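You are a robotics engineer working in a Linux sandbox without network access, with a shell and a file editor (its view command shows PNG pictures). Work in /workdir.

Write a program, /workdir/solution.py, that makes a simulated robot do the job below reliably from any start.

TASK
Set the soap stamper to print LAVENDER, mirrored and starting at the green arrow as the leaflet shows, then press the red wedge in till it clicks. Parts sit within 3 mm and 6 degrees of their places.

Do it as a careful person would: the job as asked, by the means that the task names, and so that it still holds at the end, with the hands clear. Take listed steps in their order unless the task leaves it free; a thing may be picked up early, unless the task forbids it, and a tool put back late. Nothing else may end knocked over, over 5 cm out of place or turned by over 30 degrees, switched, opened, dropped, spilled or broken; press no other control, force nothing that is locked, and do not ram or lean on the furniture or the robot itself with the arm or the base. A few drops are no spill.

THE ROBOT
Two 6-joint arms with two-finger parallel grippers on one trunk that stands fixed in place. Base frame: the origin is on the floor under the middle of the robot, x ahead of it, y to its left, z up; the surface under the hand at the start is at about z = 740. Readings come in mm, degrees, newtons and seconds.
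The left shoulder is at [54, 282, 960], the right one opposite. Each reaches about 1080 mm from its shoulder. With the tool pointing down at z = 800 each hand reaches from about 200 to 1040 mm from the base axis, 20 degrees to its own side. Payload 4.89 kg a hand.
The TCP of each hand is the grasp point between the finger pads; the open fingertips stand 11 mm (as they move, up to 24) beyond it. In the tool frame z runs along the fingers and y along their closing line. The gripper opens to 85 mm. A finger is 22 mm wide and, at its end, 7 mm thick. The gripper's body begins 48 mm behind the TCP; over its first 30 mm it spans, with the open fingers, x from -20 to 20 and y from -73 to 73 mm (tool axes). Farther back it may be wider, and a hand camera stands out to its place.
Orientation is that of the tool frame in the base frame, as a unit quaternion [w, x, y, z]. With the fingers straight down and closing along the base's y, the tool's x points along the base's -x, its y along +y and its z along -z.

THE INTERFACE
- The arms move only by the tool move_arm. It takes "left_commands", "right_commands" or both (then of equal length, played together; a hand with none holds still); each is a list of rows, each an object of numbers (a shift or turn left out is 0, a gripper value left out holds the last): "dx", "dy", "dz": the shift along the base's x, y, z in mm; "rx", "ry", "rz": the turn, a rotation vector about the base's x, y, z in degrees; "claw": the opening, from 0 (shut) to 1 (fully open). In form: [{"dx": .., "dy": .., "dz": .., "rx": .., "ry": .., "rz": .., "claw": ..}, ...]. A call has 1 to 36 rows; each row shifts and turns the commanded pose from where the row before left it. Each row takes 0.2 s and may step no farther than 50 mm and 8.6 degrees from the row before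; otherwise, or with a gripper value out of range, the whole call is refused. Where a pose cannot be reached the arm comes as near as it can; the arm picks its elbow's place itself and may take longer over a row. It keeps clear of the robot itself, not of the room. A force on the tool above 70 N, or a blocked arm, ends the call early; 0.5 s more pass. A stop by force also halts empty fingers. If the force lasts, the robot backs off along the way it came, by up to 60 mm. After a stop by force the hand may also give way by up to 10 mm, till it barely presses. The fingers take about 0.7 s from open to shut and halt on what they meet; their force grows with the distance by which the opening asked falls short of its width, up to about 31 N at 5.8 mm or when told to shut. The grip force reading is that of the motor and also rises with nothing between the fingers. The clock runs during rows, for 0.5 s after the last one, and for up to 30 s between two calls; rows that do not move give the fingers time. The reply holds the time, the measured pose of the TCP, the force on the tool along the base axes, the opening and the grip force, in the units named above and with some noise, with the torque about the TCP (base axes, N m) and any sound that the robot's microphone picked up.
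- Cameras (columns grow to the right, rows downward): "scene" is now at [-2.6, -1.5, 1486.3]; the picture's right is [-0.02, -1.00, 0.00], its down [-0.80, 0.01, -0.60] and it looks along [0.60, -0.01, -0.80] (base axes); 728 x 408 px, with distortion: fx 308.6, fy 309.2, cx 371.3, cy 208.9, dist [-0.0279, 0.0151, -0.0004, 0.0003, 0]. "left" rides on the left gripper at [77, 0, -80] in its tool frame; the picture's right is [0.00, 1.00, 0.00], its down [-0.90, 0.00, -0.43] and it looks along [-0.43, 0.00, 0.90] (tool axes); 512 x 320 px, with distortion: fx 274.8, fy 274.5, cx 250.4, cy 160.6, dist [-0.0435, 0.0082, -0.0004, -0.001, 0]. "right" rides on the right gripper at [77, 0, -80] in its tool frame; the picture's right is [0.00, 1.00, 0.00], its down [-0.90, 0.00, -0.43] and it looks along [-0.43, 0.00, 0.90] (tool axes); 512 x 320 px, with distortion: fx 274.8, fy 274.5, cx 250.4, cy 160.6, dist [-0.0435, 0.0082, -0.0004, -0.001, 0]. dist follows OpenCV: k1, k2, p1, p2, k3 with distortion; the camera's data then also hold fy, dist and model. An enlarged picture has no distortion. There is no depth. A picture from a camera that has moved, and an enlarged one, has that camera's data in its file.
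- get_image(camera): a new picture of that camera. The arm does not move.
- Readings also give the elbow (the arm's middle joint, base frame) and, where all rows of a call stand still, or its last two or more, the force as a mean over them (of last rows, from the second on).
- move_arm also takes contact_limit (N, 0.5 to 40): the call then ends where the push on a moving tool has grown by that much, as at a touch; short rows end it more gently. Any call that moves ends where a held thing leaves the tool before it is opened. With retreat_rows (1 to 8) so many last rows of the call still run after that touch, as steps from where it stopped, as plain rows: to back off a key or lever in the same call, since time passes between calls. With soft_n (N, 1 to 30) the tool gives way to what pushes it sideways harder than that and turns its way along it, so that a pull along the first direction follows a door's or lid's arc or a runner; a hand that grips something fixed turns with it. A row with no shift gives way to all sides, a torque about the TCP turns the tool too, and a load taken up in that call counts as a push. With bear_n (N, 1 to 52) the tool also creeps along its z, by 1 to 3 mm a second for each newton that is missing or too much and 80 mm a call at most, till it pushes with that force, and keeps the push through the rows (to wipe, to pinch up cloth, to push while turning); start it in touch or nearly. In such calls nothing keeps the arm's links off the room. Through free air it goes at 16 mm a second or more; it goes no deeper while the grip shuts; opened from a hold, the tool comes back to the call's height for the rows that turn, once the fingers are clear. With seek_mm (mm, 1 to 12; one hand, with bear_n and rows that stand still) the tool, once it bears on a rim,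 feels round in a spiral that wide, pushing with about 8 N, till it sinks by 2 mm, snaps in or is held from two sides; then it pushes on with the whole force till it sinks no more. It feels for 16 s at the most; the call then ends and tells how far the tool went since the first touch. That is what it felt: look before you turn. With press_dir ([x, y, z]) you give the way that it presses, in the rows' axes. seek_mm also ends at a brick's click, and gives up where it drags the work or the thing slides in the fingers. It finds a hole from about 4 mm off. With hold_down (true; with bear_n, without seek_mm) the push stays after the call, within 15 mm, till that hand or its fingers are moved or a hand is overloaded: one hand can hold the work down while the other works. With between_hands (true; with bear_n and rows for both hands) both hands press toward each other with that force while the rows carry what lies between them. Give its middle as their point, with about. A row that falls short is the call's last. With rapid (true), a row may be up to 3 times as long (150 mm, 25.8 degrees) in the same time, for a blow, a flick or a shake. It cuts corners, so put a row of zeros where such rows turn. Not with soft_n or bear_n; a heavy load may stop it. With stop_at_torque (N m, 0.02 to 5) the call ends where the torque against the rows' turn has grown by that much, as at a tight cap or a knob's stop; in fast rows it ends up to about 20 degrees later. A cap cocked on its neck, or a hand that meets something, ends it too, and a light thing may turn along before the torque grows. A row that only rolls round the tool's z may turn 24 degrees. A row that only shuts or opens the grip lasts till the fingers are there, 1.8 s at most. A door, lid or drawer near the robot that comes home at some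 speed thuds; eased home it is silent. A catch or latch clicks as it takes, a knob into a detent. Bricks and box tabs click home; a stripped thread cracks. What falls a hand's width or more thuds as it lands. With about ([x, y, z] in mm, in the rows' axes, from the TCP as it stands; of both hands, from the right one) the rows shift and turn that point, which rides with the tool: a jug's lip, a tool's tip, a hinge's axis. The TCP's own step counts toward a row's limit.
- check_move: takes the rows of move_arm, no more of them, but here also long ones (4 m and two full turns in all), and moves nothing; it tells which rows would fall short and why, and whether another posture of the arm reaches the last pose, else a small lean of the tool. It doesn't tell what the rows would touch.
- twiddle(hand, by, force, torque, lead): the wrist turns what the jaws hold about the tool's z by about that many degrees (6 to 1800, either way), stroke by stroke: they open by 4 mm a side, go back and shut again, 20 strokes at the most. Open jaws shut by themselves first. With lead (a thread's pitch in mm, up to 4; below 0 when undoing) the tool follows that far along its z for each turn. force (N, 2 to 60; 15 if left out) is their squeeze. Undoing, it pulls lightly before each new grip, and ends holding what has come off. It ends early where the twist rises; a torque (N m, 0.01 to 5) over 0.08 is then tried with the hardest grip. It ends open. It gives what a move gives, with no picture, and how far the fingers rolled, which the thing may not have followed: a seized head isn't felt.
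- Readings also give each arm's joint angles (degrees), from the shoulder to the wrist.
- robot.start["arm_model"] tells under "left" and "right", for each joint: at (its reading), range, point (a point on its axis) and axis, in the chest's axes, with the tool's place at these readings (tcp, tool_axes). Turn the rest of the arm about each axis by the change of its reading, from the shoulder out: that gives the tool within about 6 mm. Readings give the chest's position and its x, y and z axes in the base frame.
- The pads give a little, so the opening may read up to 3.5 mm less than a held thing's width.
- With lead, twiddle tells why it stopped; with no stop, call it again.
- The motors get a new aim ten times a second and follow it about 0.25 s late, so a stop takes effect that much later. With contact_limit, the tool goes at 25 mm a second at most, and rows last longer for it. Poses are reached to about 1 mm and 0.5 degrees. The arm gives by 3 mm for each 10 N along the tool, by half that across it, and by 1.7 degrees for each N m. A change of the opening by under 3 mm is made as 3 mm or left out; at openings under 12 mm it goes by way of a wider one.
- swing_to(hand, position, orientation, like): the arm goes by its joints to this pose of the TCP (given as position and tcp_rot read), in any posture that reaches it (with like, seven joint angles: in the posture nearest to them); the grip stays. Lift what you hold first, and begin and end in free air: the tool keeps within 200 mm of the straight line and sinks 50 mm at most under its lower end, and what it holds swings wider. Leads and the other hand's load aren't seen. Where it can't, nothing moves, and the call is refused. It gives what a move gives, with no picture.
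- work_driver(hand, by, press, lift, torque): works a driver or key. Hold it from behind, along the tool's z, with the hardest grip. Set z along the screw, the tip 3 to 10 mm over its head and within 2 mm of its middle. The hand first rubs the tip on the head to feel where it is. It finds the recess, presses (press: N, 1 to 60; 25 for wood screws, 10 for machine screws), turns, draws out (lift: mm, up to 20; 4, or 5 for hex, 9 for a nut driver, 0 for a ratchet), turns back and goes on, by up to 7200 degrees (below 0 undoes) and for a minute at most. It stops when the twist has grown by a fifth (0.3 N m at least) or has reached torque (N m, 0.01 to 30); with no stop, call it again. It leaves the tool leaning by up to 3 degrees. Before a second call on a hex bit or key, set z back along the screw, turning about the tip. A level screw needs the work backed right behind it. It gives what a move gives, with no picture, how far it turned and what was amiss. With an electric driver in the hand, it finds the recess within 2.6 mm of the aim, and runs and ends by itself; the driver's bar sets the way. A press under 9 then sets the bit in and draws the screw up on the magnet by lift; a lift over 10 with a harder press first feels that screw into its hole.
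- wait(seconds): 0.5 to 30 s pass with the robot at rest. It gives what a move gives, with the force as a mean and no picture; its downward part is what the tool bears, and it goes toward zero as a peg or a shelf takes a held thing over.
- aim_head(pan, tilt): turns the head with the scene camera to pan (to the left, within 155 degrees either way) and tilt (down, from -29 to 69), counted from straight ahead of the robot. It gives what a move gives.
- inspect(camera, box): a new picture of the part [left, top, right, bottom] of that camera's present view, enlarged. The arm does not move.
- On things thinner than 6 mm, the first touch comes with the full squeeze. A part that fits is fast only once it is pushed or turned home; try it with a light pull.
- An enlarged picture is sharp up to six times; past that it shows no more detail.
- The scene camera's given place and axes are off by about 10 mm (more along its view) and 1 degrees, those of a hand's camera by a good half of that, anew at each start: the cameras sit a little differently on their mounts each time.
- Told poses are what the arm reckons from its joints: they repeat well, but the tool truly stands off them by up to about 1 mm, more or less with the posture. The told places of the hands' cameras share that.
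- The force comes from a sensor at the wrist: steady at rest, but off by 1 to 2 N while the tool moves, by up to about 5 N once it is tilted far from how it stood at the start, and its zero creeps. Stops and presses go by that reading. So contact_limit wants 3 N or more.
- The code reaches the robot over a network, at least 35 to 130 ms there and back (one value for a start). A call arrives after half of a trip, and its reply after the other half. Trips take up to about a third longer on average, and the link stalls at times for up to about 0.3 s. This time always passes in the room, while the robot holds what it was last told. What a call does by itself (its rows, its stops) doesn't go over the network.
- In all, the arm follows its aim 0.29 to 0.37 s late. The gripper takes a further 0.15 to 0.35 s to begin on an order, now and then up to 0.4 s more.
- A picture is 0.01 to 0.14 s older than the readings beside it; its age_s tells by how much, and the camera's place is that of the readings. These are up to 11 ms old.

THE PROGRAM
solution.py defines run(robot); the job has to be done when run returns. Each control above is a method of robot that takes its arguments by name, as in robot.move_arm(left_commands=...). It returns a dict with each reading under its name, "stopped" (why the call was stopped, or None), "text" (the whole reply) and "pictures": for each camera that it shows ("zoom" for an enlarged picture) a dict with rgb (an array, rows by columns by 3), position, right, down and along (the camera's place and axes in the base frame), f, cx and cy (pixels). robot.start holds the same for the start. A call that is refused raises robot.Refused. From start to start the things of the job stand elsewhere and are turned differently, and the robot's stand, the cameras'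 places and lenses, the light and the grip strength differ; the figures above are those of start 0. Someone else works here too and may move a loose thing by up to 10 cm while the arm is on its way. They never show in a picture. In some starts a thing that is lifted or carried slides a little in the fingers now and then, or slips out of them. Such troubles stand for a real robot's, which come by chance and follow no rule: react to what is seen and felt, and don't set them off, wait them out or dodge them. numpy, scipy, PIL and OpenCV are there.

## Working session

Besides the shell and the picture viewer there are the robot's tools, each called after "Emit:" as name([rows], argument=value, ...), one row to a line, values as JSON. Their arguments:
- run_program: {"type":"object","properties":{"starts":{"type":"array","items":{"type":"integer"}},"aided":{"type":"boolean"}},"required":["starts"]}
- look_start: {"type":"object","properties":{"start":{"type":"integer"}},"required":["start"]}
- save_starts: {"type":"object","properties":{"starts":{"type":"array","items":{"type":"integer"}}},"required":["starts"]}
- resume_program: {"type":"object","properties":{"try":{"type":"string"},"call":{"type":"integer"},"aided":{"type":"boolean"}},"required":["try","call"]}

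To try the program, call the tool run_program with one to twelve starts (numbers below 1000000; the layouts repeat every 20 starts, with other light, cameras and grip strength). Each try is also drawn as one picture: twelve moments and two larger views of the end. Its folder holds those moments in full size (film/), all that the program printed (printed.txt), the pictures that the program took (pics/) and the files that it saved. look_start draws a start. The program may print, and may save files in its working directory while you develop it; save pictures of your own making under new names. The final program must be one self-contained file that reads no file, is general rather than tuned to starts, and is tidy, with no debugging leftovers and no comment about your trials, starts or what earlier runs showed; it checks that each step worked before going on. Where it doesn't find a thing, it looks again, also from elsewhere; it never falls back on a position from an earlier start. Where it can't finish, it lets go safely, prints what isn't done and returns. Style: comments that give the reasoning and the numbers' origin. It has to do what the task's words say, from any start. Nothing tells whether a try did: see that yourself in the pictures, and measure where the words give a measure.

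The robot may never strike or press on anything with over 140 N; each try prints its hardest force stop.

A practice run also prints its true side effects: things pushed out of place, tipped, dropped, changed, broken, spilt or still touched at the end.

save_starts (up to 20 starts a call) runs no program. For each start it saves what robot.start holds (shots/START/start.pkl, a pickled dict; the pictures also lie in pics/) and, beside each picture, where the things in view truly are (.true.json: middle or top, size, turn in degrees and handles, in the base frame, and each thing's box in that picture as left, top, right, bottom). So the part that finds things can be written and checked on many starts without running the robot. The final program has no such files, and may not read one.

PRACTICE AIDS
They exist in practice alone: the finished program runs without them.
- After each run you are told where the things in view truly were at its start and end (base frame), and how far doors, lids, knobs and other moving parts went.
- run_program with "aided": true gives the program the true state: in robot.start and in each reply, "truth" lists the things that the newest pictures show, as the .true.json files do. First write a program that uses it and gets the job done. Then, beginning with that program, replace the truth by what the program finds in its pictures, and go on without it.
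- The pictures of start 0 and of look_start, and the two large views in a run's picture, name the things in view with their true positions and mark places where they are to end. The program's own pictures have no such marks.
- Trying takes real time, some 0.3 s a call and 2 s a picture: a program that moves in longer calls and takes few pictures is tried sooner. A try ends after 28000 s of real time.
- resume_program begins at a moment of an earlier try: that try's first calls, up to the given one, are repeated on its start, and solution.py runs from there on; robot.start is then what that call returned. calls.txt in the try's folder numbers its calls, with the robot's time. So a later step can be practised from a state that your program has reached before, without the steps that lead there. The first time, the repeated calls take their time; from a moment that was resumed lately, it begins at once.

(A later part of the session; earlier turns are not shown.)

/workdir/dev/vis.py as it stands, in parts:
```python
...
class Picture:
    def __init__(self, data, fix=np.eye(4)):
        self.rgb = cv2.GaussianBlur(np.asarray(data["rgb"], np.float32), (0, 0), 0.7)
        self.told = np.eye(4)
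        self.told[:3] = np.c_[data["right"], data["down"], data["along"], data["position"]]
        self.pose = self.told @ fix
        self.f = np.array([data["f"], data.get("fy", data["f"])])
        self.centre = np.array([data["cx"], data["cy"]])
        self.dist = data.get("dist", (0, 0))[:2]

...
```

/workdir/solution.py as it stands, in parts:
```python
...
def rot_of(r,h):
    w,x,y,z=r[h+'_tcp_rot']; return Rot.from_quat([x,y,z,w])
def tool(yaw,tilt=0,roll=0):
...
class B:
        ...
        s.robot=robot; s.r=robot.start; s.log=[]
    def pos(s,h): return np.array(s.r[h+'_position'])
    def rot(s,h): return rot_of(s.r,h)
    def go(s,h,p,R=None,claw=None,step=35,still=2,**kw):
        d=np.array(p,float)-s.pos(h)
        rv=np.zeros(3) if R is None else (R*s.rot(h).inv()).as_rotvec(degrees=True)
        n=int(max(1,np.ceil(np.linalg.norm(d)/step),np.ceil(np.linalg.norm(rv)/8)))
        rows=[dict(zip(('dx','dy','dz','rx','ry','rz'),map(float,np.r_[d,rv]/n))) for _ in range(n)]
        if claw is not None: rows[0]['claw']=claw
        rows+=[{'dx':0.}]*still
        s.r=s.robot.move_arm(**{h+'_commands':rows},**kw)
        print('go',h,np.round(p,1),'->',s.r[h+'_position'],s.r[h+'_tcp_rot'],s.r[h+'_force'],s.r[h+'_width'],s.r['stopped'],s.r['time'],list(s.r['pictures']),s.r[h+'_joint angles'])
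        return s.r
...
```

```bash
cd /workdir; cat > dev/p1_model.py <<'EOF'
"""Set the soap stamper to print LAVENDER and lock the line with the red wedge.

The head camera finds the stamper and the two type cases. Each hand then calibrates its
own camera on the letters of its case and reads them. Block by block, a hand grips the
block, measures how it sits in the fingers, lowers it into the channel, slides it up to
its neighbour and checks the line from above. The wedge goes last and is pressed home.

Lengths are in mm, angles in degrees, forces in N. A pose is a 4 x 4 matrix in the base frame.
"""
import cv2
import numpy as np
from numpy.linalg import inv, norm
from scipy.optimize import least_squares
from scipy.spatial.transform import Rotation

# ------------------------------------------------------------------ the parts

WORD = "LAVENDER"
WEDGE = "wedge"
TABLE_Z = 740.0             # from the robot's data; each hand refines it when it calibrates

# Sizes of the parts, measured in close-ups from calibrated hand cameras.
# A block's frame lies in the middle of its foot: x along the line, y toward the letter's head.
BLOCK = np.array([15.0, 20.0, 24.4])
WEDGE_SIZE = np.array([14.0, 20.0, 23.0])
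GLYPH_Z = 26.4              # the letter stands 2 mm proud of the block's dark face
POCKET_Z = 8.0              # floor of a type case's pocket, over the table
# The stamper's frame lies in the middle of the channel's floor, turned like the blocks in it.
# As on the leaflet, the line starts at +x, and the arrow lies on the side of the letters' feet.
FLOOR_Z = 36.0              # floor of the channel, over the table
RIM_Z = 10.0
RIM = (75.7, 17.35)         # half sizes of the brass frame
CHANNEL = (67.7, 10.4)      # half sizes of the room inside it
MARK_Z = -5.0               # top of the wooden base, which bears both marks
ARROW = [(43.8, -25.0), (65.8, -30.5), (65.8, -19.5)]
RED_MARK = (7.0, 4.5, -60.4, -25.0)     # half sizes and middle

# Centre lines of the mirrored letters' round-ended strokes. F, P and Y aren't in the word,
# but have to be known so that they aren't taken for E, R and V.
GX, GY, STROKE_RADIUS = 4.6, 6.9, 1.2
STROKES = {
    "A": [[(-GX, -GY), (0, GY), (GX, -GY)], [(-3.2, -2.76), (3.2, -2.76)]],
    "D": [[(GX, GY), (-0.45, GY), (-GX, 3.1), (-GX, -3.1), (-0.45, -GY), (GX, -GY), (GX, GY)]],
    "E": [[(-GX, GY), (GX, GY), (GX, -GY), (-GX, -GY)], [(GX, 0), (-2.76, 0)]],
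    "F": [[(-GX, GY), (GX, GY), (GX, -GY)], [(GX, 0), (-2.76, 0)]],
    "L": [[(GX, GY), (GX, -GY), (-GX, -GY)]],
    "N": [[(GX, -GY), (GX, GY), (-GX, -GY), (-GX, GY)]],
    "P": [[(GX, -GY), (GX, GY), (-1.85, GY), (-GX, 3.1), (-1.85, -0.7), (GX, -0.7)]],
    "R": [[(GX, -GY), (GX, GY), (-1.85, GY), (-GX, 3.2), (-1.85, -0.5), (GX, -0.5)],
          [(0, -0.5), (-GX, -GY)]],
    "V": [[(-GX, GY), (0, -GY), (GX, GY)]],
    "Y": [[(-GX, GY), (0, -0.28), (GX, GY)], [(0, -0.28), (0, -GY)]],
}

# Weights of red, green and blue under which a surface stands out from what lies round it.
CREAM, BRASS, RED, GREEN, LIGHT = (0, 1, 0), (0.5, 0.5, -1), (1, -1, 0), (-1, 0.7, 0), (1, 1, 1)


def size_of(kind):
    return WEDGE_SIZE if kind == WEDGE else BLOCK


def top_of(kind):
    return WEDGE_SIZE[2] if kind == WEDGE else GLYPH_Z


def slot_x(index):
    """Middle of a letter in a line that is packed tight against the arrow's end."""
    return CHANNEL[0] - BLOCK[0] * (index + 0.5)


class Trouble(Exception):
    """A step didn't work out; the text says what was seen or felt."""


# ------------------------------------------------------------------ geometry

def twist(v):
    """The pose for a shift v[:3] and a rotation vector v[3:]."""
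    pose = np.eye(4)
    pose[:3, :3] = Rotation.from_rotvec(np.array(v[3:6], float), degrees=True).as_matrix()
    pose[:3, 3] = v[:3]
    return pose


def frame(x=0.0, y=0.0, z=0.0, yaw=0.0):
    return twist([x, y, z, 0, 0, yaw])


def pitch(angle):
    return twist([0, 0, 0, 0, angle, 0])


def turn_of(pose):
    return Rotation.from_matrix(pose[:3, :3]).as_rotvec(degrees=True)


def yaw_of(pose):
    return np.degrees(np.arctan2(pose[1, 0] - pose[0, 1], pose[0, 0] + pose[1, 1]))


def wrap(angle):
    return (angle + 180) % 360 - 180


def apply(pose, points):
    return np.asarray(points, float) @ pose[:3, :3].T + pose[:3, 3]


def at_height(pose, z):
    pose = pose.copy()
    pose[2, 3] = z
    return pose


def grid(half_x, half_y, step, z=0.0):
    x, y = np.meshgrid(*(step * np.arange(-round(h / step), round(h / step) + 1) for h in (half_x, half_y)))
    return np.dstack([x, y, np.full(x.shape, float(z))])


def corners(half_x, half_y, x=0.0, y=0.0):
    """A rectangle, anticlockwise."""
    return [(x + i * half_x, y + j * half_y) for i, j in ((-1, -1), (1, -1), (1, 1), (-1, 1))]


class Box:
    """A solid that can hide things from a camera."""

    def __init__(self, pose, low, high):
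        self.pose, self.low, self.high = pose, np.array(low, float), np.array(high, float)

    @staticmethod
    def around(pose, half_x, half_y, bottom, top):
        return Box(pose, (-half_x, -half_y, bottom), (half_x, half_y, top))

    def corners(self):
        return apply(self.pose, [(x, y, z) for x in (self.low[0], self.high[0])
                                 for y in (self.low[1], self.high[1]) for z in (self.low[2], self.high[2])])

    def hides(self, eye, points):
        eye = apply(inv(self.pose), eye)
        way = apply(inv(self.pose), points) - eye + 1e-9
        a, b = (self.low - eye) / way, (self.high - eye) / way
        enters, leaves = np.minimum(a, b).max(-1), np.maximum(a, b).min(-1)
        return (enters < leaves) & (enters < 1) & (leaves > 0)


def box_of(kind, pose, margin=0.0):
    x, y, _ = size_of(kind)
    return Box.around(pose, x / 2 + margin, y / 2 + margin, -margin, top_of(kind) + margin)


EOF
cat > dev/p2_vision.py <<'EOF'
# ------------------------------------------------------------------ seeing

class Picture:
    """A picture with its camera. fix leads from the camera's told pose to its true one."""

    def __init__(self, data, fix=np.eye(4), blinds=()):
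        self.rgb = cv2.GaussianBlur(np.asarray(data["rgb"], np.float32), (0, 0), 0.7)
        self.told = np.eye(4)
        self.told[:3] = np.c_[data["right"], data["down"], data["along"], data["position"]]
        self.pose = self.told @ fix
        self.focal = np.array([data["f"], data.get("fy", data["f"])])
        self.centre = np.array([data["cx"], data["cy"]])
        self.k1, self.k2 = data.get("dist", (0, 0))[:2]
        self.blinds = list(blinds)

    @property
    def eye(self):
        return self.pose[:3, 3]

    def project(self, points, pose=None):
        pose = self.pose if pose is None else pose
        p = (np.asarray(points, float) - pose[:3, 3]) @ pose[:3, :3]
        u = p[..., :2] / np.maximum(p[..., 2:], 1.0)
        r2 = np.minimum((u ** 2).sum(-1, keepdims=True), 2.5)
        return u * (1 + self.k1 * r2 + self.k2 * r2 ** 2) * self.focal + self.centre

    def colours(self, points):
        """The colours at an array of rows by columns of points; NaN outside the picture."""
        return cv2.remap(self.rgb, self.project(points).astype(np.float32), None, cv2.INTER_LINEAR,
                         borderValue=(np.nan,) * 3)

    def shows(self, points, blinds=()):
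        """Which of the points lie in the picture with nothing known in front of them."""
        u = self.project(points)
        seen = (u > 1).all(-1) & (u < np.array(self.rgb.shape[1::-1]) - 2).all(-1)
        for box in [*self.blinds, *blinds]:
            seen &= ~box.hides(self.eye, points)
        return seen


class Edges:
    """Points on an outline, with their outward normals and the tint that is stronger inside."""

    def __init__(self, points, normals, tint):
        self.points, self.normals, self.tint = np.array(points, float), np.array(normals, float), tint

    @staticmethod
    def of_lines(lines, z, tint, step=1.0, trim=1.0):
        points, normals = [], []
        for a, b in np.array(lines, float):
            length = norm(b - a)
            along = (b - a) / length
            for s in np.linspace(trim, length - trim, max(2, int(length / step))):
                points.append([*(a + s * along), z])
                normals.append([along[1], -along[0], 0])
        return Edges(points, normals, tint)

    @staticmethod
    def of_polygon(polygon, z, tint):
        return Edges.of_lines(list(zip(polygon, polygon[1:] + polygon[:1])), z, tint)

    def part(self, keep):
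        return Edges(self.points[keep], self.normals[keep], self.tint)

    def moved(self, pose):
        return Edges(apply(pose, self.points), self.normals @ pose[:3, :3].T, self.tint)

    def shown(self, picture, pose, blinds=()):
        return self.part(picture.shows(apply(pose, self.points), blinds))


def stroke_distance(letter, points):
    best = np.full(points.shape[:-1], np.inf)
    for line in STROKES[letter]:
        for a, b in zip(np.array(line[:-1]), np.array(line[1:])):
            t = np.clip((points[..., :2] - a) @ (b - a) / ((b - a) @ (b - a)), 0, 1)
            best = np.minimum(best, norm(points[..., :2] - a - t[..., None] * (b - a), axis=-1))
    return best


def glyph_edges(letter):
    """The outline of a letter: the flanks and round ends of its strokes, where these lie free."""
    lines = [pair for line in STROKES[letter] for a, b in zip(line, line[1:]) for pair in ((a, b), (b, a))]
    flanks = Edges.of_lines(lines, GLYPH_Z, CREAM, step=0.6, trim=0.0)
    ends = np.array([(*p, GLYPH_Z) for p in sorted({p for line in STROKES[letter] for p in line})])
    angle = np.radians(np.arange(0, 360, 30))
    normals = np.r_[flanks.normals, np.tile(np.c_[np.cos(angle), np.sin(angle), 0 * angle], (len(ends), 1))]
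    points = np.r_[flanks.points, np.repeat(ends, len(angle), 0)] + STROKE_RADIUS * normals
    free = stroke_distance(letter, points + 0.7 * normals) > STROKE_RADIUS + 0.68
    return Edges(points, normals, CREAM).part(free)


GLYPH_EDGES = {letter: glyph_edges(letter) for letter in STROKES}
GLYPH_IMAGES = {letter: np.clip(STROKE_RADIUS + 0.5 - stroke_distance(letter, grid(7, 9, 0.5)), 0, 1)
                .astype(np.float32) for letter in STROKES}
WEDGE_EDGES = Edges.of_polygon(corners(*WEDGE_SIZE[:2] / 2), WEDGE_SIZE[2], RED)
RIM_EDGES = Edges.of_polygon(corners(*RIM), RIM_Z, BRASS)
MARK_EDGES = [Edges.of_polygon(ARROW, MARK_Z, GREEN), Edges.of_polygon(corners(*RED_MARK), MARK_Z, RED)]


def find_edges(picture, edges, pose, reach):
    """How far along its normal each point's edge truly lies, and whether there is a clear one."""
    offsets = np.linspace(-reach - 0.3, reach + 0.3, 41)
    across = apply(pose, edges.points[:, None] + offsets[:, None] * edges.normals[:, None])
    value = picture.colours(across) @ np.array(edges.tint, np.float32)
    k = max(1, round(0.2 / (offsets[1] - offsets[0])))
    drop = np.nan_to_num(value[:, :-2 * k] - value[:, 2 * k:])
    offsets = offsets[k:-k]
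    best = (drop * (1 - 0.4 * np.minimum((offsets / reach) ** 2, 2))).argmax(1)     # of two alike, the nearer
    peak = drop[np.arange(len(drop)), best]
    weight = np.maximum(drop - 0.6 * peak[:, None], 0) * (abs(offsets - offsets[best, None]) < 0.6) + 1e-9
    clear = peak > max(4.0, 0.25 * np.percentile(peak, 70))     # 4 grey levels are more than the grain
    return (weight * offsets).sum(1) / weight.sum(1), clear


def fit_edges(picture, groups, pose, slack, reaches):
    """Move a model till its edges lie on the picture's.

    slack is how far the pose may be off, as a twist in its own frame; 0 fixes a coordinate.
    Gives the pose and the share of the points that lie within 0.4 mm of an edge.
    """
    groups = [edges for edges in groups if len(edges.points)]
    free = np.flatnonzero(slack)
    v = np.zeros(6)
    for reach in reaches:
        now = pose @ twist(v)
        points, found, normals = [np.zeros((0, 3))], [np.zeros((0, 3))], [np.zeros((0, 3))]
        for edges in groups:
            shift, clear = find_edges(picture, edges, now, reach)
            points.append(edges.points[clear])
            normals.append(edges.normals[clear])
            found.append(points[-1] + shift[clear, None] * normals[-1])
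        points, found, normals = map(np.concatenate, (points, found, normals))
        if len(points) < 12:
            return pose, 0.0
        # gauge turns a miss in the picture into mm along the edge's normal.
        pixels = picture.project(apply(now, found))
        along = picture.project(apply(now, found + np.cross(normals, [0, 0, 1]))) - pixels
        gauge = np.c_[-along[:, 1], along[:, 0]]
        gauge /= (gauge * (picture.project(apply(now, found + normals)) - pixels)).sum(1)[:, None]

        def misses(x):
            v[free] = x
            off = ((picture.project(apply(pose @ twist(v), points)) - pixels) * gauge).sum(1)
            return np.r_[off, 0.1 * x / np.array(slack)[free]]

        result = least_squares(misses, v[free], loss="cauchy", f_scale=0.2 * reach, max_nfev=20)
        v[free] = result.x
    return pose @ twist(v), (abs(result.fun[:len(points)]) < 0.4).sum() / sum(len(e.points) for e in groups)


STANDING = (3, 3, 0, 0, 0, 5)       # slack of a thing that stands on a known level
LOOSE = (3, 1, 3, 1, 5, 1)          # slack of a block in the fingers: it can slide and tip between the pads


def fit_block(picture, kind, pose, slack):
    """The exact pose of a letter or the wedge from one that is a few mm off, or None."""
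    if kind == WEDGE:
        # Where a red side faces the camera, the top's edge is only a step in brightness.
        outward = WEDGE_EDGES.normals @ apply(inv(pose), picture.eye) - abs(WEDGE_EDGES.normals) @ WEDGE_SIZE / 2
        crease = WEDGE_EDGES.part(outward > 3)
        groups = [WEDGE_EDGES.part(outward <= 3), Edges(crease.points, crease.normals, LIGHT)]
        pose, _ = fit_edges(picture, groups, pose, STANDING, (5, 3))
    else:
        groups = [GLYPH_EDGES[kind]]
        pose, _ = fit_edges(picture, groups, pose, STANDING, (2,))
    pose, support = fit_edges(picture, groups, pose, slack, (1.5, 0.8, 0.6))
    return pose if support > 0.7 else None


def read_letter(picture, poses, spread):
    """Match all letters within spread mm of each pose. Gives the best: score, letter and pose."""
    best = (0.0, None, None)
    patch = grid(7 + spread, 9 + spread, 0.5, GLYPH_Z)
    for pose in poses:
        green = np.nan_to_num(picture.colours(apply(pose, patch))[..., 1])
        for letter, image in GLYPH_IMAGES.items():
            _, score, _, (i, j) = cv2.minMaxLoc(cv2.matchTemplate(green, image, cv2.TM_CCOEFF_NORMED))
            if score > best[0]:
                best = (score, letter, pose @ frame(i / 2 - spread, j / 2 - spread))
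    return best


GOOD_MATCH = 0.75           # a letter matches itself with over 0.85, anything else stays under 0.7


def peaks(image, least, radius):
    """Row and column of the local maxima over least, the highest first."""
    image = np.nan_to_num(image).copy()
    while image.max() > least:
        row, column = np.unravel_index(image.argmax(), image.shape)
        yield row, column
        cv2.circle(image, (int(column), int(row)), radius, 0, -1)


def disc(radius):
    return cv2.getStructuringElement(cv2.MORPH_ELLIPSE, (2 * radius + 1, 2 * radius + 1))


def redness(colours):
    return np.nan_to_num((colours[..., 0] - colours[..., 1]) / (colours[..., 0] + 30))


def find_letters(picture, middle, half, foot_z):
    """All upright letters round middle whose feet stand at foot_z, as (letter, pose)."""
    plane = apply(frame(*middle[:2], foot_z), grid(half, half, 0.5, GLYPH_Z))
    green = np.nan_to_num(picture.colours(plane)[..., 1])
    ground = cv2.morphologyEx(green, cv2.MORPH_OPEN, disc(4))       # wipes out the 2.4 mm strokes
    strokes = ((green > 1.4 * ground + 15) & (ground > 0)).astype(np.float32)
    found = []
    for _, (row, column) in zip(range(24), peaks(cv2.GaussianBlur(strokes, (0, 0), 8), 0.15, 24)):
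        poses = [frame(*plane[row, column, :2], foot_z, yaw) for yaw in range(0, 360, 6)]
        score, letter, pose = read_letter(picture, poses, 6)
        pose = fit_block(picture, letter, pose, STANDING) if score > GOOD_MATCH else None
        if pose is not None and all(norm(pose[:2, 3] - other[:2, 3]) > 8 for _, other in found):
            found.append((letter, pose))
    return found


def find_wedges(picture, middle, half, foot_z):
    """The upright wedge, seen from above, as a list of (WEDGE, pose)."""
    plane = apply(frame(*middle[:2], foot_z), grid(half, half, 0.5, WEDGE_SIZE[2]))
    red = (redness(picture.colours(plane)) > 0.36).astype(np.uint8)     # the case's wood stays under 0.3
    found = []
    for outline in cv2.findContours(cv2.morphologyEx(red, cv2.MORPH_OPEN, disc(3)),
                                    cv2.RETR_EXTERNAL, cv2.CHAIN_APPROX_SIMPLE)[0]:
        if 200 < cv2.contourArea(outline) / 4 < 800:                    # the top alone has 280 mm2
            (column, row), _, angle = cv2.minAreaRect(outline)
            poses = [fit_block(picture, WEDGE, frame(*plane[round(row), round(column), :2], foot_z, yaw), STANDING)
                     for yaw in (angle, angle + 90)]
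            found += [(WEDGE, pose) for pose in poses if pose is not None][:1]
    return found


def on_paper(colours):
    """The share of white among these colours: the leaflet's drawings have white all round them."""
    high, low = colours.max(-1), colours.min(-1)
    return np.mean((high - low < 0.14 * high) & (high > 0.6 * np.nanpercentile(high, 90)))


def ring_round(pose, radius):
    angle = np.radians(np.arange(0, 360, 5))
    return apply(pose, radius * np.c_[np.cos(angle), np.sin(angle), 0 * angle])[None]


def find_cases(picture, middle, half):
    """Middles of the type cases, 130 x 110 mm of dark brown on the light table."""
    plane = apply(frame(*middle[:2], TABLE_Z + 15), grid(half, half, 4))
    colours = np.nan_to_num(picture.colours(plane))
    r, g, b = colours.transpose(2, 0, 1)
    table = cv2.morphologyEx(g, cv2.MORPH_CLOSE, np.ones((45, 45), np.uint8))
    brown = (g < 0.6 * table) & (r > 1.15 * g) & (g > b) & (r - g > 0.6 * (g - b))
    share = cv2.GaussianBlur(cv2.blur(brown.astype(np.float32), (25, 25)), (0, 0), 3)
    places = [plane[at] for at in peaks(share, 0.35, 30)]
    return [p for p in places if on_paper(picture.colours(ring_round(frame(*p), 100))) < 0.45][:2]


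def find_frames(picture, middle, half, floor_z):
    """Rough poses of what looks like the stamper's brass frame, the likeliest first, either way round."""
    step = 2.0
    plane = apply(frame(*middle[:2], floor_z), grid(half, half, step, RIM_Z))
    colours = picture.colours(plane)
    yellow = (colours[..., 1] - colours[..., 2]) / (colours[..., 1] + 60)
    yellow = np.nan_to_num(yellow, nan=np.nanmedian(yellow)).astype(np.float32)
    yaws = np.arange(0, 180, 3)
    scores = []
    for yaw in yaws:
        p = abs(apply(frame(yaw=-yaw), grid(92, 92, step))[..., :2])
        outside = (p - RIM).max(-1)
        rails, band = (outside < 0) & (outside > -7), (outside > 1) & (outside < 12)
        scores.append(cv2.filter2D(yellow, -1, (rails / rails.sum() - band / band.sum()).astype(np.float32)))
    scores = np.array(scores)
    poses = [frame(*plane[row, column, :2], floor_z, yaws[scores[:, row, column].argmax()])
             for _, (row, column) in zip(range(6), peaks(scores.max(0), 0.06, 40))]
    return [p for p in poses if on_paper(picture.colours(ring_round(p, 110))) < 0.45]


def fit_stamper(picture, pose, line=(), slack=(3, 3, 0.5, 0, 0, 3)):
    """The stamper's exact pose from one that is up to 3 mm off, or None.

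    line holds the blocks in it, as (kind, pose in the stamper's frame).
    """
    blocks = [box_of(kind, pose @ place, 0.5) for kind, place in line]
    brass = Box.around(pose, RIM[0] + 0.5, RIM[1] + 0.5, MARK_Z, RIM_Z)
    rim = RIM_EDGES.shown(picture, pose, blocks)
    groups = [rim] + [edges.shown(picture, pose, [brass, *blocks]) for edges in MARK_EDGES]
    groups += [GLYPH_EDGES[kind].moved(place).shown(picture, pose) for kind, place in line if kind != WEDGE]
    pose, _ = fit_edges(picture, groups, pose, np.multiply(slack, (1, 1, 0, 0, 0, 1)), (3.5, 2))
    pose, support = fit_edges(picture, groups, pose, slack, (1.2, 0.7))
    if len(rim.points) < 50 or support < 0.6:
        return None
    shift, clear = find_edges(picture, rim, pose, 1.0)
    return pose if np.mean(clear & (abs(shift) < 0.5)) > 0.6 else None


def shows_marks(picture, pose):
    """Whether the green arrow and the red mark are where this pose of the stamper has them."""
    arrow = picture.colours(apply(pose @ frame(59, -25), grid(4, 1.5, 1, MARK_Z)))
    mark = picture.colours(apply(pose @ frame(*RED_MARK[2:]), grid(5, 2.5, 1, MARK_Z)))
    return np.mean(arrow[..., 1] > arrow[..., 0] + 8) > 0.4 and np.mean(redness(mark) > 0.3) > 0.4


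EOF
cat > dev/t3.py <<'EOF'
exec(open('dev/p1_model.py').read()+open('dev/p2_vision.py').read())
import pickle,json,time
np.set_printoptions(suppress=True,precision=2,linewidth=160)
for s in range(20):
    st=pickle.load(open(f'shots/{s}/start.pkl','rb'));T={t['name']:t for t in json.load(open(f'shots/{s}/pics/000_scene.true.json'))['things']}
    p=Picture(st['pictures']['scene']);t0=time.time()
    cs=sorted(find_cases(p,(600,0),520),key=lambda c:-c[1]);fs=find_frames(p,(600,0),400,776)
    print(s,[ (c[:2]-T[n+' type case']['centre'][:2]) for c,n in zip(cs,('left','right'))],[(f[:2,3]-T['stamper block']['centre'][:2],round(wrap(2*(yaw_of(f)-T['stamper block']['yaw']))/2)) for f in fs],round(time.time()-t0,1))
L4=pickle.load(open('runs/004_start0/log.pkl','rb'))
fix=twist(np.load('dev/dL.npy'))
for i in (0,1,3,5,18,19,21):
    p=Picture(L4[i][1]['pictures']['zoom']);t0=time.time()
    c=(558,194) if i<8 else (571,-200)
    print(i,[(l,q[:2,3].round(0),round(yaw_of(q))) for l,q in find_letters(p,c,90,748)+find_wedges(p,c,90,748)],round(time.time()-t0,1))
for i in range(8,18):
    p=Picture(L4[i][1]['pictures']['zoom'],fix)
    fs=find_frames(p,(540,0),150,776)
    for f in fs[:1]:
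        for q in (f,f@frame(yaw=180)):
            r=fit_stamper(p,q)
            print(i,len(fs),q[:2,3],shows_marks(p,q),None if r is None else (r[:3,3],yaw_of(r).round(2)))
EOF
python3 dev/t3.py
```

```text
0 [array([18., 10.]), array([21., 16.])] [(array([21., 13.]), 2), (array([ 15., -67.]), -4), (array([23., 93.]), 2)] 0.4
1 [array([ 1., 22.]), array([ 7., 19.])] [(array([ 6., 21.]), 2), (array([ 78., -15.]), 2)] 0.3
2 [array([-2., 21.]), array([ 0., 25.])] [(array([ 1., 25.]), 1)] 0.3
3 [array([-13.,   1.]), array([-6., -4.])] [(array([-6.,  2.]), 1), (array([ 40., -64.]), 4), (array([-52.,  68.]), 4)] 0.3
4 [array([-12.,  -8.]), array([-11.,   5.])] [(array([-7., -2.]), 1), (array([-15.,  78.]), 1), (array([  3., -82.]), 4)] 0.3
5 [array([23.,  2.]), array([15., -1.])] [(array([21.,  1.]), 0)] 0.3
6 [array([-1., -7.]), array([-8.,  2.])] [(array([0., 0.]), -2), (array([54., 60.]), -2)] 0.3
7 [array([-15.,   7.]), array([-18.,  19.])] [(array([-11.,  12.]), -1), (array([-89., -10.]), -1), (array([65., 38.]), 5)] 0.3
8 [array([-22.,   5.]), array([-15.,   8.])] [(array([-14.,   8.]), 1), (array([ 60., -24.]), 1)] 0.3
9 [array([10., -2.]), array([4., 1.])] [(array([11., -3.]), 0), (array([-69.,   5.]), 0)] 0.3
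10 [array([-2., -1.]), array([-6., -3.])] [(array([-1., -3.]), 1)] 0.3
11 [array([ 501., -153.]), array([ -2., -26.])] [(array([ -4., -24.]), 2)] 0.3
12 [array([-10.,  14.]), array([ 2., 11.])] [(array([-1., 14.]), 2)] 0.3
13 [array([-13.,   0.]), array([-7.,  0.])] [(array([-7.,  3.]), 1)] 0.3
14 [array([-28.,  -2.]), array([-15.,   8.])] [(array([-18.,   7.]), 0), (array([-98.,   5.]), 3), (array([62.,  3.]), -6)] 0.3
15 [array([-18., -19.]), array([-19., -15.])] [(array([-16., -16.]), -2), (array([226., -34.]), -26)] 0.3
16 [array([567.,  73.]), array([13., -7.])] [(array([18., -5.]), -1), (array([  8., -85.]), -1), (array([270., 131.]), -16)] 0.3
17 [array([ -1., -11.]), array([  2., -12.])] [(array([ 2., -9.]), 1), (array([60., 47.]), -5)] 0.3
18 [array([11.,  2.]), array([5., 9.])] [(array([11.,  5.]), 0), (array([89., 29.]), 3), (array([-67., -15.]), 0)] 0.3
19 [array([ -8., -21.]), array([ -4., -12.])] [(array([ -6., -15.]), -1), (array([404., 247.]), -34), (array([192.,  45.]), -34)] 0.3
0 [('A', array([575., 238.]), -80), ('E', array([523., 228.]), -80), ('E', array([589., 157.]), -80), ('F', array([530., 189.]), -80), ('D', array([582., 198.]), -80), ('L', array([537., 149.]), -81)] 1.8
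1 [('A', array([575., 238.]), -80), ('E', array([523., 228.]), -80), ('E', array([589., 157.]), -80), ('F', array([530., 188.]), -80), ('D', array([582., 198.]), -80), ('L', array([537., 148.]), -80)] 2.1
3 [('E', array([592., 160.]), -80), ('A', array([579., 240.]), -80), ('E', array([527., 231.]), -80), ('F', array([534., 191.]), -80), ('D', array([585., 200.]), -80), ('L', array([541., 151.]), -80)] 2.1
5 [('A', array([574., 240.]), -80), ('E', array([522., 231.]), -80), ('E', array([588., 160.]), -80), ('F', array([529., 191.]), -80), ('D', array([581., 200.]), -80), ('L', array([536., 151.]), -81)] 1.9
18 [('R', array([ 586., -243.]), -92), ('P', array([ 587., -204.]), -92), ('N', array([ 588., -166.]), 88), ('Y', array([ 537., -203.]), -92), ('V', array([ 538., -164.]), -92), ('wedge', array([ 536., -242.]), 88)] 1.2
19 [('R', array([ 587., -244.]), -92), ('P', array([ 588., -205.]), -91), ('N', array([ 589., -165.]), 89), ('Y', array([ 537., -203.]), -91), ('V', array([ 538., -164.]), -92), ('wedge', array([ 536., -243.]), 89)] 1.0
21 [('R', array([ 604., -240.]), -92), ('P', array([ 605., -201.]), -92), ('N', array([ 606., -162.]), 89), ('Y', array([ 554., -200.]), -92), ('V', array([ 555., -161.]), -91), ('wedge', array([ 553., -239.]), 88)] 1.2
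8 3 [524. -18.] False (array([524.44, -18.07, 776.42]), np.float64(87.68))
8 3 [524. -18.] False (array([524.45, -18.06, 776.43]), np.float64(-92.32))
9 3 [526. -18.] True (array([524.36, -18.15, 776.65]), np.float64(87.76))
9 3 [526. -18.] False (array([524.38, -18.11, 776.64]), np.float64(-92.26))
10 3 [524. -18.] True (array([524.38, -18.23, 776.83]), np.float64(87.71))
10 3 [524. -18.] False (array([524.39, -18.19, 776.88]), np.float64(-92.3))
11 3 [526. -16.] False (array([524.08, -18.12, 776.52]), np.float64(87.72))
11 3 [526. -16.] False (array([524.05, -17.93, 776.31]), np.float64(-92.28))
12 3 [526.  -6.] False (array([524.89,  -5.39, 776.59]), np.float64(87.64))
12 3 [526.  -6.] False None
13 3 [524. -20.] True (array([524.34, -18.57, 776.11]), np.float64(87.67))
13 3 [524. -20.] False (array([524.37, -18.96, 775.95]), np.float64(-92.35))
14 3 [524. -18.] True (array([524.13, -18.05, 776.15]), np.float64(87.73))
14 3 [524. -18.] False (array([524.11, -18.02, 776.11]), np.float64(-92.27))
15 3 [524. -26.] False (array([524.32, -18.2 , 776.1 ]), np.float64(87.78))
15 3 [524. -26.] False (array([525.04,  -0.22, 776.36]), np.float64(-92.26))
16 2 [526. -18.] False (array([524.38, -17.88, 776.15]), np.float64(87.72))
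16 2 [526. -18.] False (array([524.33, -17.69, 776.45]), np.float64(-92.24))
17 2 [526. -16.] False (array([524.41, -17.52, 775.73]), np.float64(87.73))
17 2 [526. -16.] False (array([524.41, -17.55, 775.86]), np.float64(-92.28))
numpy/lib/_nanfunctions_impl.py:1406: RuntimeWarning: All-NaN slice encountered
  return _nanquantile_unchecked(
```

```bash
cd /workdir; python3 - <<'EOF'
s=open('dev/p2_vision.py').read()
s=s.replace("""    return [p for p in places if on_paper(picture.colours(ring_round(frame(*p), 100))) < 0.45][:2]""","""    return [p for p in places if on_paper(picture.colours(ring_round(frame(*p), 100))) < 0.45]""")
s=s.replace("""    high, low = colours.max(-1), colours.min(-1)
    return np.mean((high - low < 0.14 * high) & (high > 0.6 * np.nanpercentile(high, 90)))""","""    high, low = np.nan_to_num(colours).max(-1), np.nan_to_num(colours).min(-1)
    return np.mean((high - low < 0.14 * high) & (high > 0.6 * np.percentile(high, 90)))""")
open('dev/p2_vision.py','w').write(s)
EOF
cat > dev/p3_arm.py <<'EOF'
# ------------------------------------------------------------------ an arm

TIP = 24.0                  # the fingertips stand this far beyond the TCP when nearly shut
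FULL_OPENING = 85.0
CAMERA_SLANT = 25.5         # with the tool leaning by this, its camera looks straight down
DOWN = pitch(180)           # the tool points down and closes along y


def tool(position, yaw, lean=0.0):
    return frame(*position, yaw) @ DOWN @ pitch(lean)


class Arm:
    """One arm with its gripper and its camera."""

    def __init__(self, robot, side):
        self.robot, self.side = robot, side
        self.outward = 1 if side == "left" else -1
        self.reply = robot.start
        self.heard = ""
        self.camera = robot.start["pictures"][side]
        self.mount = inv(self.pose) @ Picture(self.camera).told
        self.fix = np.eye(4)
        self.table = TABLE_Z
        self.calibrated = False
        # The arm moves in an upright plane through its first axis, and the tool hangs beside that plane.
        model = robot.start["arm_model"][side]
        self.first_axis = np.array(model["point"][0][:2]) + robot.start["chest position"][:2]
        self.tool_offset = np.subtract(model["point"][6], model["point"][0]) @ model["axis"][1]
        self.roll_range = min(np.abs(model["range"][6]))

    @property
    def pose(self):
        w, x, y, z = self.reply[self.side + "_tcp_rot"]
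        pose = frame(*self.reply[self.side + "_position"])
        pose[:3, :3] = Rotation.from_quat([x, y, z, w]).as_matrix()
        return pose

    @property
    def position(self):
        return self.pose[:3, 3]

    @property
    def width(self):
        return self.reply[self.side + "_width"]

    @property
    def force(self):
        return np.array(self.reply[self.side + "_force"])

    def easy_yaw(self, position):
        """The tool's yaw at this place with the wrist's last joint in the middle of its range."""
        x, y = position[:2] - self.first_axis
        return np.degrees(np.arctan2(y, x) - np.arcsin(self.tool_offset / np.hypot(x, y)))

    def split(self, pose):
        """A tool pose as position, yaw and lean vector. The yaw runs as the wrist's joint does."""
        upright = pose @ DOWN
        easy = self.easy_yaw(pose[:3, 3])
        yaw = easy + wrap(yaw_of(upright) - easy)
        return np.r_[pose[:3, 3], turn_of(frame(yaw=-yaw) @ upright)[:2], yaw]

    def roll_left(self, pose):
        """By how much the wrist's last joint stays short of its stop at this pose."""
        return self.roll_range - abs(self.split(pose)[5] - self.easy_yaw(pose[:3, 3]))

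    def play(self, rows, **options):
        """Run rows. Gives why they were stopped, or None."""
        for first in range(0, len(rows), 36):
            self.reply = self.robot.move_arm(**{self.side + "_commands": rows[first:first + 36]}, **options)
            self.heard += self.reply["text"]
            debug(self, rows[first:first + 36], options)
            if self.reply["stopped"]:
                return self.reply["stopped"]
        return None

    def go(self, goal, step=30.0, opening=None):
        """Go straight to a pose through free air, easing in and out."""
        start, end = self.split(self.pose), self.split(goal)
        count = int(max(norm(end[:3] - start[:3]) / step, norm(end[3:] - start[3:]) / 7.5)) + 1
        shares = np.cumsum([0, 0.5] + [1] * (count - 1) + [0.5] if count > 1 else [0, 1]) / count
        poses = [frame(*v[:3], v[5]) @ twist([0, 0, 0, v[3], v[4], 0])
                 for v in start + shares[:, None] * (end - start)]
        rows = [row(b[:3, 3] - a[:3, 3], turn_of(b @ inv(a))) for a, b in zip(poses, poses[1:])]
        if opening is not None:
            rows[0]["claw"] = opening / FULL_OPENING
        stopped = self.play(rows + [row()])        # a row at rest, so that the next picture is of this pose
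        if stopped:
            raise Trouble(f"the {self.side} arm was stopped: {stopped}")
        if norm(self.position - goal[:3, 3]) > 4 or norm(turn_of(self.pose @ inv(goal))) > 2:
            raise Trouble(f"the {self.side} arm fell short of {goal[:3, 3].round()}")

    def settle(self, goal, across):
        """Take out the error along one direction. The joints move in steps that are worth up to 1 mm."""
        self.go(goal, step=10)
        for _ in range(4):
            error = (goal[:3, 3] - self.position) @ across
            if abs(error) < 0.25:
                break
            self.play([row(error * across)])

    def feel(self, shift, step, limit):
        """Shift until the push grows by limit. Gives whether it did."""
        count = int(np.ceil(norm(shift) / step))
        return bool(self.play([row(np.array(shift) / count)] * count, contact_limit=limit))

    def shift(self, shift, step=10.0):
        count = int(np.ceil(norm(shift) / step))
        return self.play([row(np.array(shift) / count)] * count)

    def set_opening(self, opening):
        self.play([{"claw": opening / FULL_OPENING}])

    def rise_to(self, z):
        if self.position[2] < z - 1:
            self.go(at_height(self.pose, z))

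    def travel(self, goal, safe_z, opening=None):
        """Go to a pose with the TCP no lower than safe_z on the way."""
        self.rise_to(safe_z)
        self.go(at_height(goal, max(goal[2, 3], safe_z)), opening=opening)
        if goal[2, 3] < safe_z:
            self.go(goal)

    def view_pose(self, point, yaw, lean, distance):
        """The tool pose from which the camera looks at point from that distance."""
        turned = tool((0, 0, 0), yaw, lean)
        return tool(point - apply(turned @ self.mount @ self.fix, (0, 0, distance)), yaw, lean)

    def look(self, points=None):
        """A picture from the hand's camera, enlarged to these points as far as it stays sharp."""
        size = np.array(self.camera["rgb"].shape[1::-1])
        low, high = np.zeros(2), size
        if points is not None:
            pixels = Picture(self.camera).project(points, self.pose @ self.mount @ self.fix).clip(0, size)
            half = size / 2 * np.clip((np.ptp(pixels, axis=0) / size).max(), 1 / 5, 1)
            middle = ((pixels.min(0) + pixels.max(0)) / 2).clip(half, size - half)
            low, high = middle - half, middle + half
        reply = self.robot.inspect(camera=self.side, box=[int(round(v)) for v in (*low, *high)])
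        # The fingers with their links, and the palm, each with a small margin.
        gap = self.width / 2
        blinds = [Box(self.pose, (-14, gap - 2, -60), (14, gap + 14, TIP + 2)),
                  Box(self.pose, (-14, -gap - 14, -60), (14, -gap + 2, TIP + 2)),
                  Box(self.pose, (-22, gap, -60), (22, 75, -8)), Box(self.pose, (-22, -75, -60), (22, -gap, -8))]
        return Picture(reply["pictures"]["zoom"], self.fix, blinds)


def row(shift=(0, 0, 0), turn=(0, 0, 0)):
    return dict(zip(("dx", "dy", "dz", "rx", "ry", "rz"), map(float, (*shift, *turn))))


def solve_camera(views, places):
    """The error of a camera's mount, from letters that were seen from several poses.

    views holds (picture, letter's index, pixel), places the letters' rough places.
    Gives the fix, the letters' true height and the remaining miss in pixels.
    """
    def misses(v):
        points = np.c_[v[7:].reshape(-1, 2), np.full(len(places), v[6])]
        off = [picture.project(points[i], picture.told @ twist(v[:6])) - pixel for picture, i, pixel in views]
        # The mount is told to about 6 mm and 0.6 degrees; a letter is found to about 0.2 pixels.
        return np.r_[np.ravel(off), 0.2 * v[:3] / 6, 0.2 * v[3:6] / 0.6]

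    result = least_squares(misses, np.r_[np.zeros(6), places[0][2], np.ravel(places[:, :2])], loss="soft_l1")
    return twist(result.x[:6]), result.x[6], np.sqrt(np.mean(result.fun[:-6] ** 2))


EOF
cat > dev/p4_job.py <<'EOF'
# ------------------------------------------------------------------ the job

# The fingers are 22 mm wide and a block only 15, so they take it off centre, toward the open
# end of the line: their edge then stays 3 mm short of the neighbour.
GRIP_SHIFT = 6.5
GRIP_Z = 13.0               # fingertips over the block's foot: 3 mm over the rim when it is seated
GRIP_OPENING = 34.0         # 7 mm of air beside the block, and more to the next row of the case
ENTRY_GAP = 2.2             # a letter goes down this far from its neighbour, then slides up to it
CLEAR_Z = FLOOR_Z + GLYPH_Z + 6     # over the table: clears the letters in the stamper
TRIES = 5


def grip_pose(block, flipped):
    """The tool's pose on a block. The camera is on the open side of the line unless flipped."""
    return block @ tool((-GRIP_SHIFT, 0, GRIP_Z + TIP), 180 * flipped)


class Job:
    def __init__(self, robot):
        self.robot = robot
        self.arms = [Arm(robot, "left"), Arm(robot, "right")]
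        self.stamper = None     # its pose as last seen
        self.line = []          # (kind, pose in the stamper's frame) of what is set so far
        self.stock = []         # (kind, pose, arm) of the blocks that are still to be had
        self.homes = {}         # where each arm waits

    # ---- getting about

    def safe_z(self, arm):
        """The TCP's height at which a block in the fingers clears everything on the table."""
        return arm.table + CLEAR_Z + GRIP_Z + TIP

    def park(self, arm):
        home = self.homes[arm]
        if norm(arm.position - home[:3, 3]) > 10:
            arm.travel(home, self.safe_z(arm) + 20, opening=FULL_OPENING)

    def take_turn(self, arm):
        for other in self.arms:
            if other is not arm:
                self.park(other)

    def view(self, arm, point, yaw, lean, distance, half):
        """Look at the square of that half size round point, with the fingers open."""
        arm.travel(arm.view_pose(np.array(point), yaw, lean, distance), self.safe_z(arm), opening=FULL_OPENING)
        return arm.look(apply(frame(*point), grid(half, half, half)).reshape(-1, 3))

    def view_from_above(self, arm, point, distance, half):
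        return self.view(arm, point, arm.easy_yaw(point), CAMERA_SLANT, distance, half)

    # ---- finding things

    def survey(self):
        """Rough places of the stamper and of the cases, left one first, from the head's camera."""
        picture = Picture(self.robot.start["pictures"]["scene"])
        frames = find_frames(picture, (600, 0), 400, TABLE_Z + FLOOR_Z)
        cases = find_cases(picture, (600, 0), 520)
        stamper = frames[0]
        cases = sorted(cases, key=lambda place: norm(place[:2] - stamper[:2, 3]))[:2]
        return stamper, sorted(cases, key=lambda place: -place[1])

    def read_case(self, arm, middle):
        """Calibrate the arm's camera on the letters of a case, and add its blocks to the stock."""
        middle = np.r_[middle[:2], arm.table + POCKET_Z + GLYPH_Z]
        letters = find_letters(self.view_from_above(arm, middle, 260, 90), middle, 110, arm.table + POCKET_Z)
        if len(letters) < 3:
            raise Trouble("no letters to be seen at the case")
        places = np.array([apply(pose, (0, 0, GLYPH_Z)) for _, pose in letters])
        middle = (places.min(0) + places.max(0)) / 2
        # Turns show the camera's offset from the tool's axis, leans its height, distances its angles.
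        views = []
        for turn, lean, distance in ((70, 0, 160), (140, 15, 240), (-70, 20, 160), (-140, 0, 220), (0, 25, 170)):
            picture = self.view(arm, middle, arm.easy_yaw(middle) + turn, lean, distance, 55)
            for letter, pose in find_letters(picture, middle, 75, arm.table + POCKET_Z):
                seen = apply(pose, (0, 0, GLYPH_Z))
                i = norm(places - seen, axis=1).argmin()
                if letters[i][0] == letter:
                    views.append((picture, i, picture.project(seen)))
        fix, height, miss = solve_camera(views, places)
        print(f"{arm.side} camera: {len(views)} sightings fit to {miss:.2f} px", fix[:3, 3].round(2), turn_of(fix).round(2), height)
        if len(views) < 14 or miss > 0.7:
            raise Trouble("the views of the case don't agree")
        arm.fix, arm.table, arm.calibrated = fix, height - GLYPH_Z - POCKET_Z, True
        picture.pose = picture.told @ fix
        blocks = (find_letters(picture, middle, 75, arm.table + POCKET_Z)
                  + find_wedges(picture, middle, 75, arm.table + POCKET_Z))
        # N and the wedge look the same when turned by half; they stand like the others in their case.
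        usual = next(yaw_of(pose) for kind, pose in blocks if kind not in ("N", WEDGE))
        for kind, pose in blocks:
            if kind in ("N", WEDGE) and abs(wrap(yaw_of(pose) - usual)) > 90:
                pose = pose @ frame(yaw=180)
            self.stock.append((kind, pose, arm))
        print(f"{arm.side} case holds:", *(kind for kind, _ in blocks))

    def find_stamper(self, arm, guess):
        """Find the stamper within about 150 mm of guess."""
        floor_z = arm.table + FLOOR_Z
        middle = np.r_[guess[:2], floor_z]
        for pose in find_frames(self.view_from_above(arm, middle, 330, 200), middle, 220, floor_z)[:3]:
            picture = self.view_from_above(arm, pose[:3, 3], 220, 105)
            for rough in find_frames(picture, pose[:3, 3], 100, floor_z)[:1]:
                for way in (rough, rough @ frame(yaw=180)):
                    fitted = fit_stamper(picture, way, self.line) if shows_marks(picture, way) else None
                    if fitted is not None:
                        self.stamper = fitted
                        print("stamper at", fitted[:3, 3].round(1), "turned by", yaw_of(fitted).round(1))
                        return
        raise Trouble("the stamper isn't to be seen")

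    def see_stamper(self, arm, blinds=()):
        """Measure the stamper from where the hand is now. Gives the picture."""
        picture = arm.look(Box.around(self.stamper, RIM[0] + 5, 32, MARK_Z, GLYPH_Z).corners())
        picture.blinds += blinds
        pose = fit_stamper(picture, self.stamper, self.line)
        if pose is None:
            raise Trouble("the stamper isn't where it was")
        print("   stamper moved", (inv(self.stamper) @ pose)[:3, 3].round(2), wrap(yaw_of(pose) - yaw_of(self.stamper)).round(2))
        self.stamper = pose
        return picture

    def see_standing(self, arm, kind, pose):
        """The exact pose of a block that should stand near pose."""
        picture = arm.look(box_of(kind, pose, 12).corners())
        if kind != WEDGE:
            score, letter, pose = read_letter(picture, [pose @ frame(yaw=a) for a in (-6, 0, 6)], 6)
            if score < GOOD_MATCH or letter != kind:
                raise Trouble(f"{kind} isn't where it was")
        pose = fit_block(picture, kind, pose, STANDING)
        if pose is None:
            raise Trouble(f"{kind} isn't where it was")
        return pose

    def see_held(self, arm, kind, held):
        """The pose of the block in the tool's frame, from the one that it had before."""
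        pose = arm.pose @ held
        picture = arm.look(box_of(kind, pose, 5).corners())
        if kind != WEDGE:
            top = frame(z=GLYPH_Z)
            poses = [pose @ top @ frame(z=dz) @ pitch(a) @ inv(top) for dz in (0, -6) for a in (-14, -7, 0, 7, 14)]
            score, letter, pose = read_letter(picture, poses, 7)
            if score < GOOD_MATCH or letter != kind:
                raise Trouble(f"{kind} isn't to be seen in the fingers")
        pose = fit_block(picture, kind, pose, LOOSE)
        if pose is None:
            raise Trouble(f"{kind} isn't to be seen in the fingers")
        new = inv(arm.pose) @ pose
        print("   held change", (inv(held) @ new)[:3, 3].round(2), turn_of(inv(held) @ new).round(2), "foot in tool", new[:3, 3].round(2))
        return new

    # ---- setting one block

    def place_of(self, index):
        """Where the block of that index enters the channel, in the stamper's frame."""
        edge = self.line[-1][1][0, 3] - BLOCK[0] / 2 if self.line else CHANNEL[0]
        if index == len(WORD):
            return frame((edge - CHANNEL[0]) / 2)
        return frame(edge - ENTRY_GAP - BLOCK[0] / 2)

    def pick(self, arm, kind, pose, flipped):
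        """Grip a standing block and lift it. Gives its pose in the tool's frame."""
        over = frame(z=top_of(kind) - GRIP_Z + 5)       # fingertips 5 mm over the block's top
        arm.travel(over @ grip_pose(pose, flipped), self.safe_z(arm), opening=GRIP_OPENING)
        pose = self.see_standing(arm, kind, pose)
        grip = grip_pose(pose, flipped)
        arm.settle(over @ grip, grip[:3, 1])
        if arm.feel((0, 0, grip[2, 3] - arm.position[2]), 3, 6):
            raise Trouble(f"the fingers met something on their way down to {kind}")
        pose = self.see_standing(arm, kind, pose)
        print("   at grip", (inv(grip_pose(pose, flipped)) @ arm.pose)[:3, 3].round(2))
        arm.set_opening(0)
        held = inv(arm.pose) @ pose
        if not BLOCK[1] - 4.5 < arm.width < BLOCK[1] + 1.5:
            raise Trouble(f"the fingers shut to {arm.width} mm on {kind}")
        arm.shift((0, 0, 9), 3)
        arm.rise_to(self.safe_z(arm))
        return held

    def insert(self, arm, kind, held, flipped):
        """Bring the held block to the stamper and seat it in the channel."""
        index = len(self.line)
        place = self.place_of(index)
        # The block hides what lies beyond it. A camera on the open side goes past the place to see the neighbour.
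        lookout = frame(0 if flipped else 25, 0, CLEAR_Z - FLOOR_Z)
        arm.go(self.stamper @ place @ lookout @ inv(held), step=25)
        held = self.see_held(arm, kind, held)
        self.see_stamper(arm, [box_of(kind, arm.pose @ held, 2)])
        arm.go(self.stamper @ place @ frame(z=CLEAR_Z - FLOOR_Z) @ inv(held))
        if arm.feel((0, 0, RIM_Z + 3 - CLEAR_Z + FLOOR_Z), 3, 5):
            raise Trouble(f"{kind} met something over the channel")
        held = self.see_held(arm, kind, held)
        self.see_stamper(arm, [box_of(kind, arm.pose @ held, 2)])
        arm.settle(self.stamper @ place @ frame(z=RIM_Z + 3) @ inv(held), self.stamper[:3, 1])
        print("   over", (inv(self.stamper) @ arm.pose @ held)[:3, 3].round(2), place[0, 3])
        touched = arm.feel((0, 0, -RIM_Z - 6), 1, 6)
        foot = (inv(self.stamper) @ arm.pose @ held)[:3, 3]
        print("   seated", touched, foot.round(2))
        if kind != WEDGE:
            if not touched or foot[2] > 1.5:
                raise Trouble(f"{kind} didn't reach the channel's floor")
            arm.shift((0, 0, 0.7))
            arm.feel((slot_x(index) + 0.8 - foot[0]) * self.stamper[:3, 0], 0.5, 6)
            print("   slid", (inv(self.stamper) @ arm.pose @ held)[:3, 3].round(2))
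        place = inv(self.stamper) @ arm.pose @ held
        arm.set_opening(GRIP_OPENING - 4)
        arm.shift((0, 0, 20))
        return frame(place[0, 3])

    def check_line(self, arm, expected):
        """Look at the whole stamper and measure every block that should be in it."""
        yaw = yaw_of(self.stamper)
        yaw += 180 * round(wrap(arm.split(arm.pose)[5] - yaw) / 180)
        arm.travel(arm.view_pose(apply(self.stamper, (0, 0, RIM_Z)), yaw, 0, 200), self.safe_z(arm), opening=FULL_OPENING)
        known, self.line = self.line, [(kind, place) for kind, place in expected]
        picture = self.see_stamper(arm)
        line = []
        for kind, place in expected:
            pose = fit_block(picture, kind, self.stamper @ place, STANDING)
            if pose is None:
                self.line = known
                raise Trouble(f"{kind} isn't in its place")
            line.append((kind, inv(self.stamper) @ pose))
        print("   line", [(k, (p[0, 3] - slot_x(i)).round(2), p[1, 3].round(2), yaw_of(p).round(1)) for i, (k, p) in enumerate(line)])
        self.line = line

    def set_block(self, kind):
        item = next(item for item in self.stock if item[0] == kind)
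        _, pose, arm = item
        self.take_turn(arm)
        goal = self.stamper @ self.place_of(len(self.line))
        flipped = max((False, True), key=lambda f: min(arm.roll_left(grip_pose(p, f)) for p in (pose, goal)))
        print(kind, "flipped", flipped)
        held = self.pick(arm, kind, pose, flipped)
        self.stock = [other for other in self.stock if other is not item]
        place = self.insert(arm, kind, held, flipped)
        self.check_line(arm, self.line + [(kind, place)])
        return arm, flipped

    def press_wedge(self, arm, flipped):
        pose = self.stamper @ self.line[-1][1]
        goal = pose @ tool((-GRIP_SHIFT, 0, WEDGE_SIZE[2] + TIP + 12), 180 * flipped)
        arm.travel(goal, self.safe_z(arm), opening=0)
        arm.set_opening(0)
        arm.feel((0, 0, -14), 1, 5)
        for _ in range(12):
            arm.play([row((0, 0, -1)), row(), row()])
            if arm.force[2] > 40:
                break
        print(arm.reply["text"])
        arm.shift((0, 0, 30))

    def run(self):
        stamper, cases = self.survey()
        for arm, case in zip(self.arms, cases):
            self.homes[arm] = tool((case[0] - 50, case[1] + 150 * arm.outward, TABLE_Z + 220), 0)
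        for arm, case in zip(self.arms[::-1], cases[::-1]):
            self.take_turn(arm)
            self.read_case(arm, case)
        self.find_stamper(arm, stamper[:3, 3])
        for kind in (*WORD, WEDGE):
            arm, flipped = self.set_block(kind)
        self.press_wedge(arm, flipped)
        self.check_line(arm, self.line)
        self.park(arm)


def run(robot):
    try:
        Job(robot).run()
    except Trouble as trouble:
        print("Not done:", trouble)
EOF
cat > dev/dbg.py <<'EOF'


def debug(arm, rows, options):
    r = arm.reply; s = arm.side
    tot = [round(sum(x.get(k, 0) for x in rows), 1) for k in ("dx", "dy", "dz", "rz")]
    known = ("left_", "right_", "chest", "head", "time", "left joints", "right joints", "stopped in")
    extra = [l for l in r["text"].split("\n") if not l.startswith(known)]
    print(f"      [{r['time']}] {s[0]} {len(rows)} {tot} {options or ''} -> {r[s+'_position']} F{r[s+'_force']} w{r[s+'_width']} g{r[s+'_grip_force']} {(r['stopped'] or '')[:110]} {extra or ''}")
EOF
cat > dev/build.sh <<'EOF'
cd /workdir; cat dev/p1_model.py dev/p2_vision.py dev/p3_arm.py dev/p4_job.py dev/dbg.py > solution.py; python3 -c "import solution"
EOF
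sh dev/build.sh
```

```text
(no output)
```

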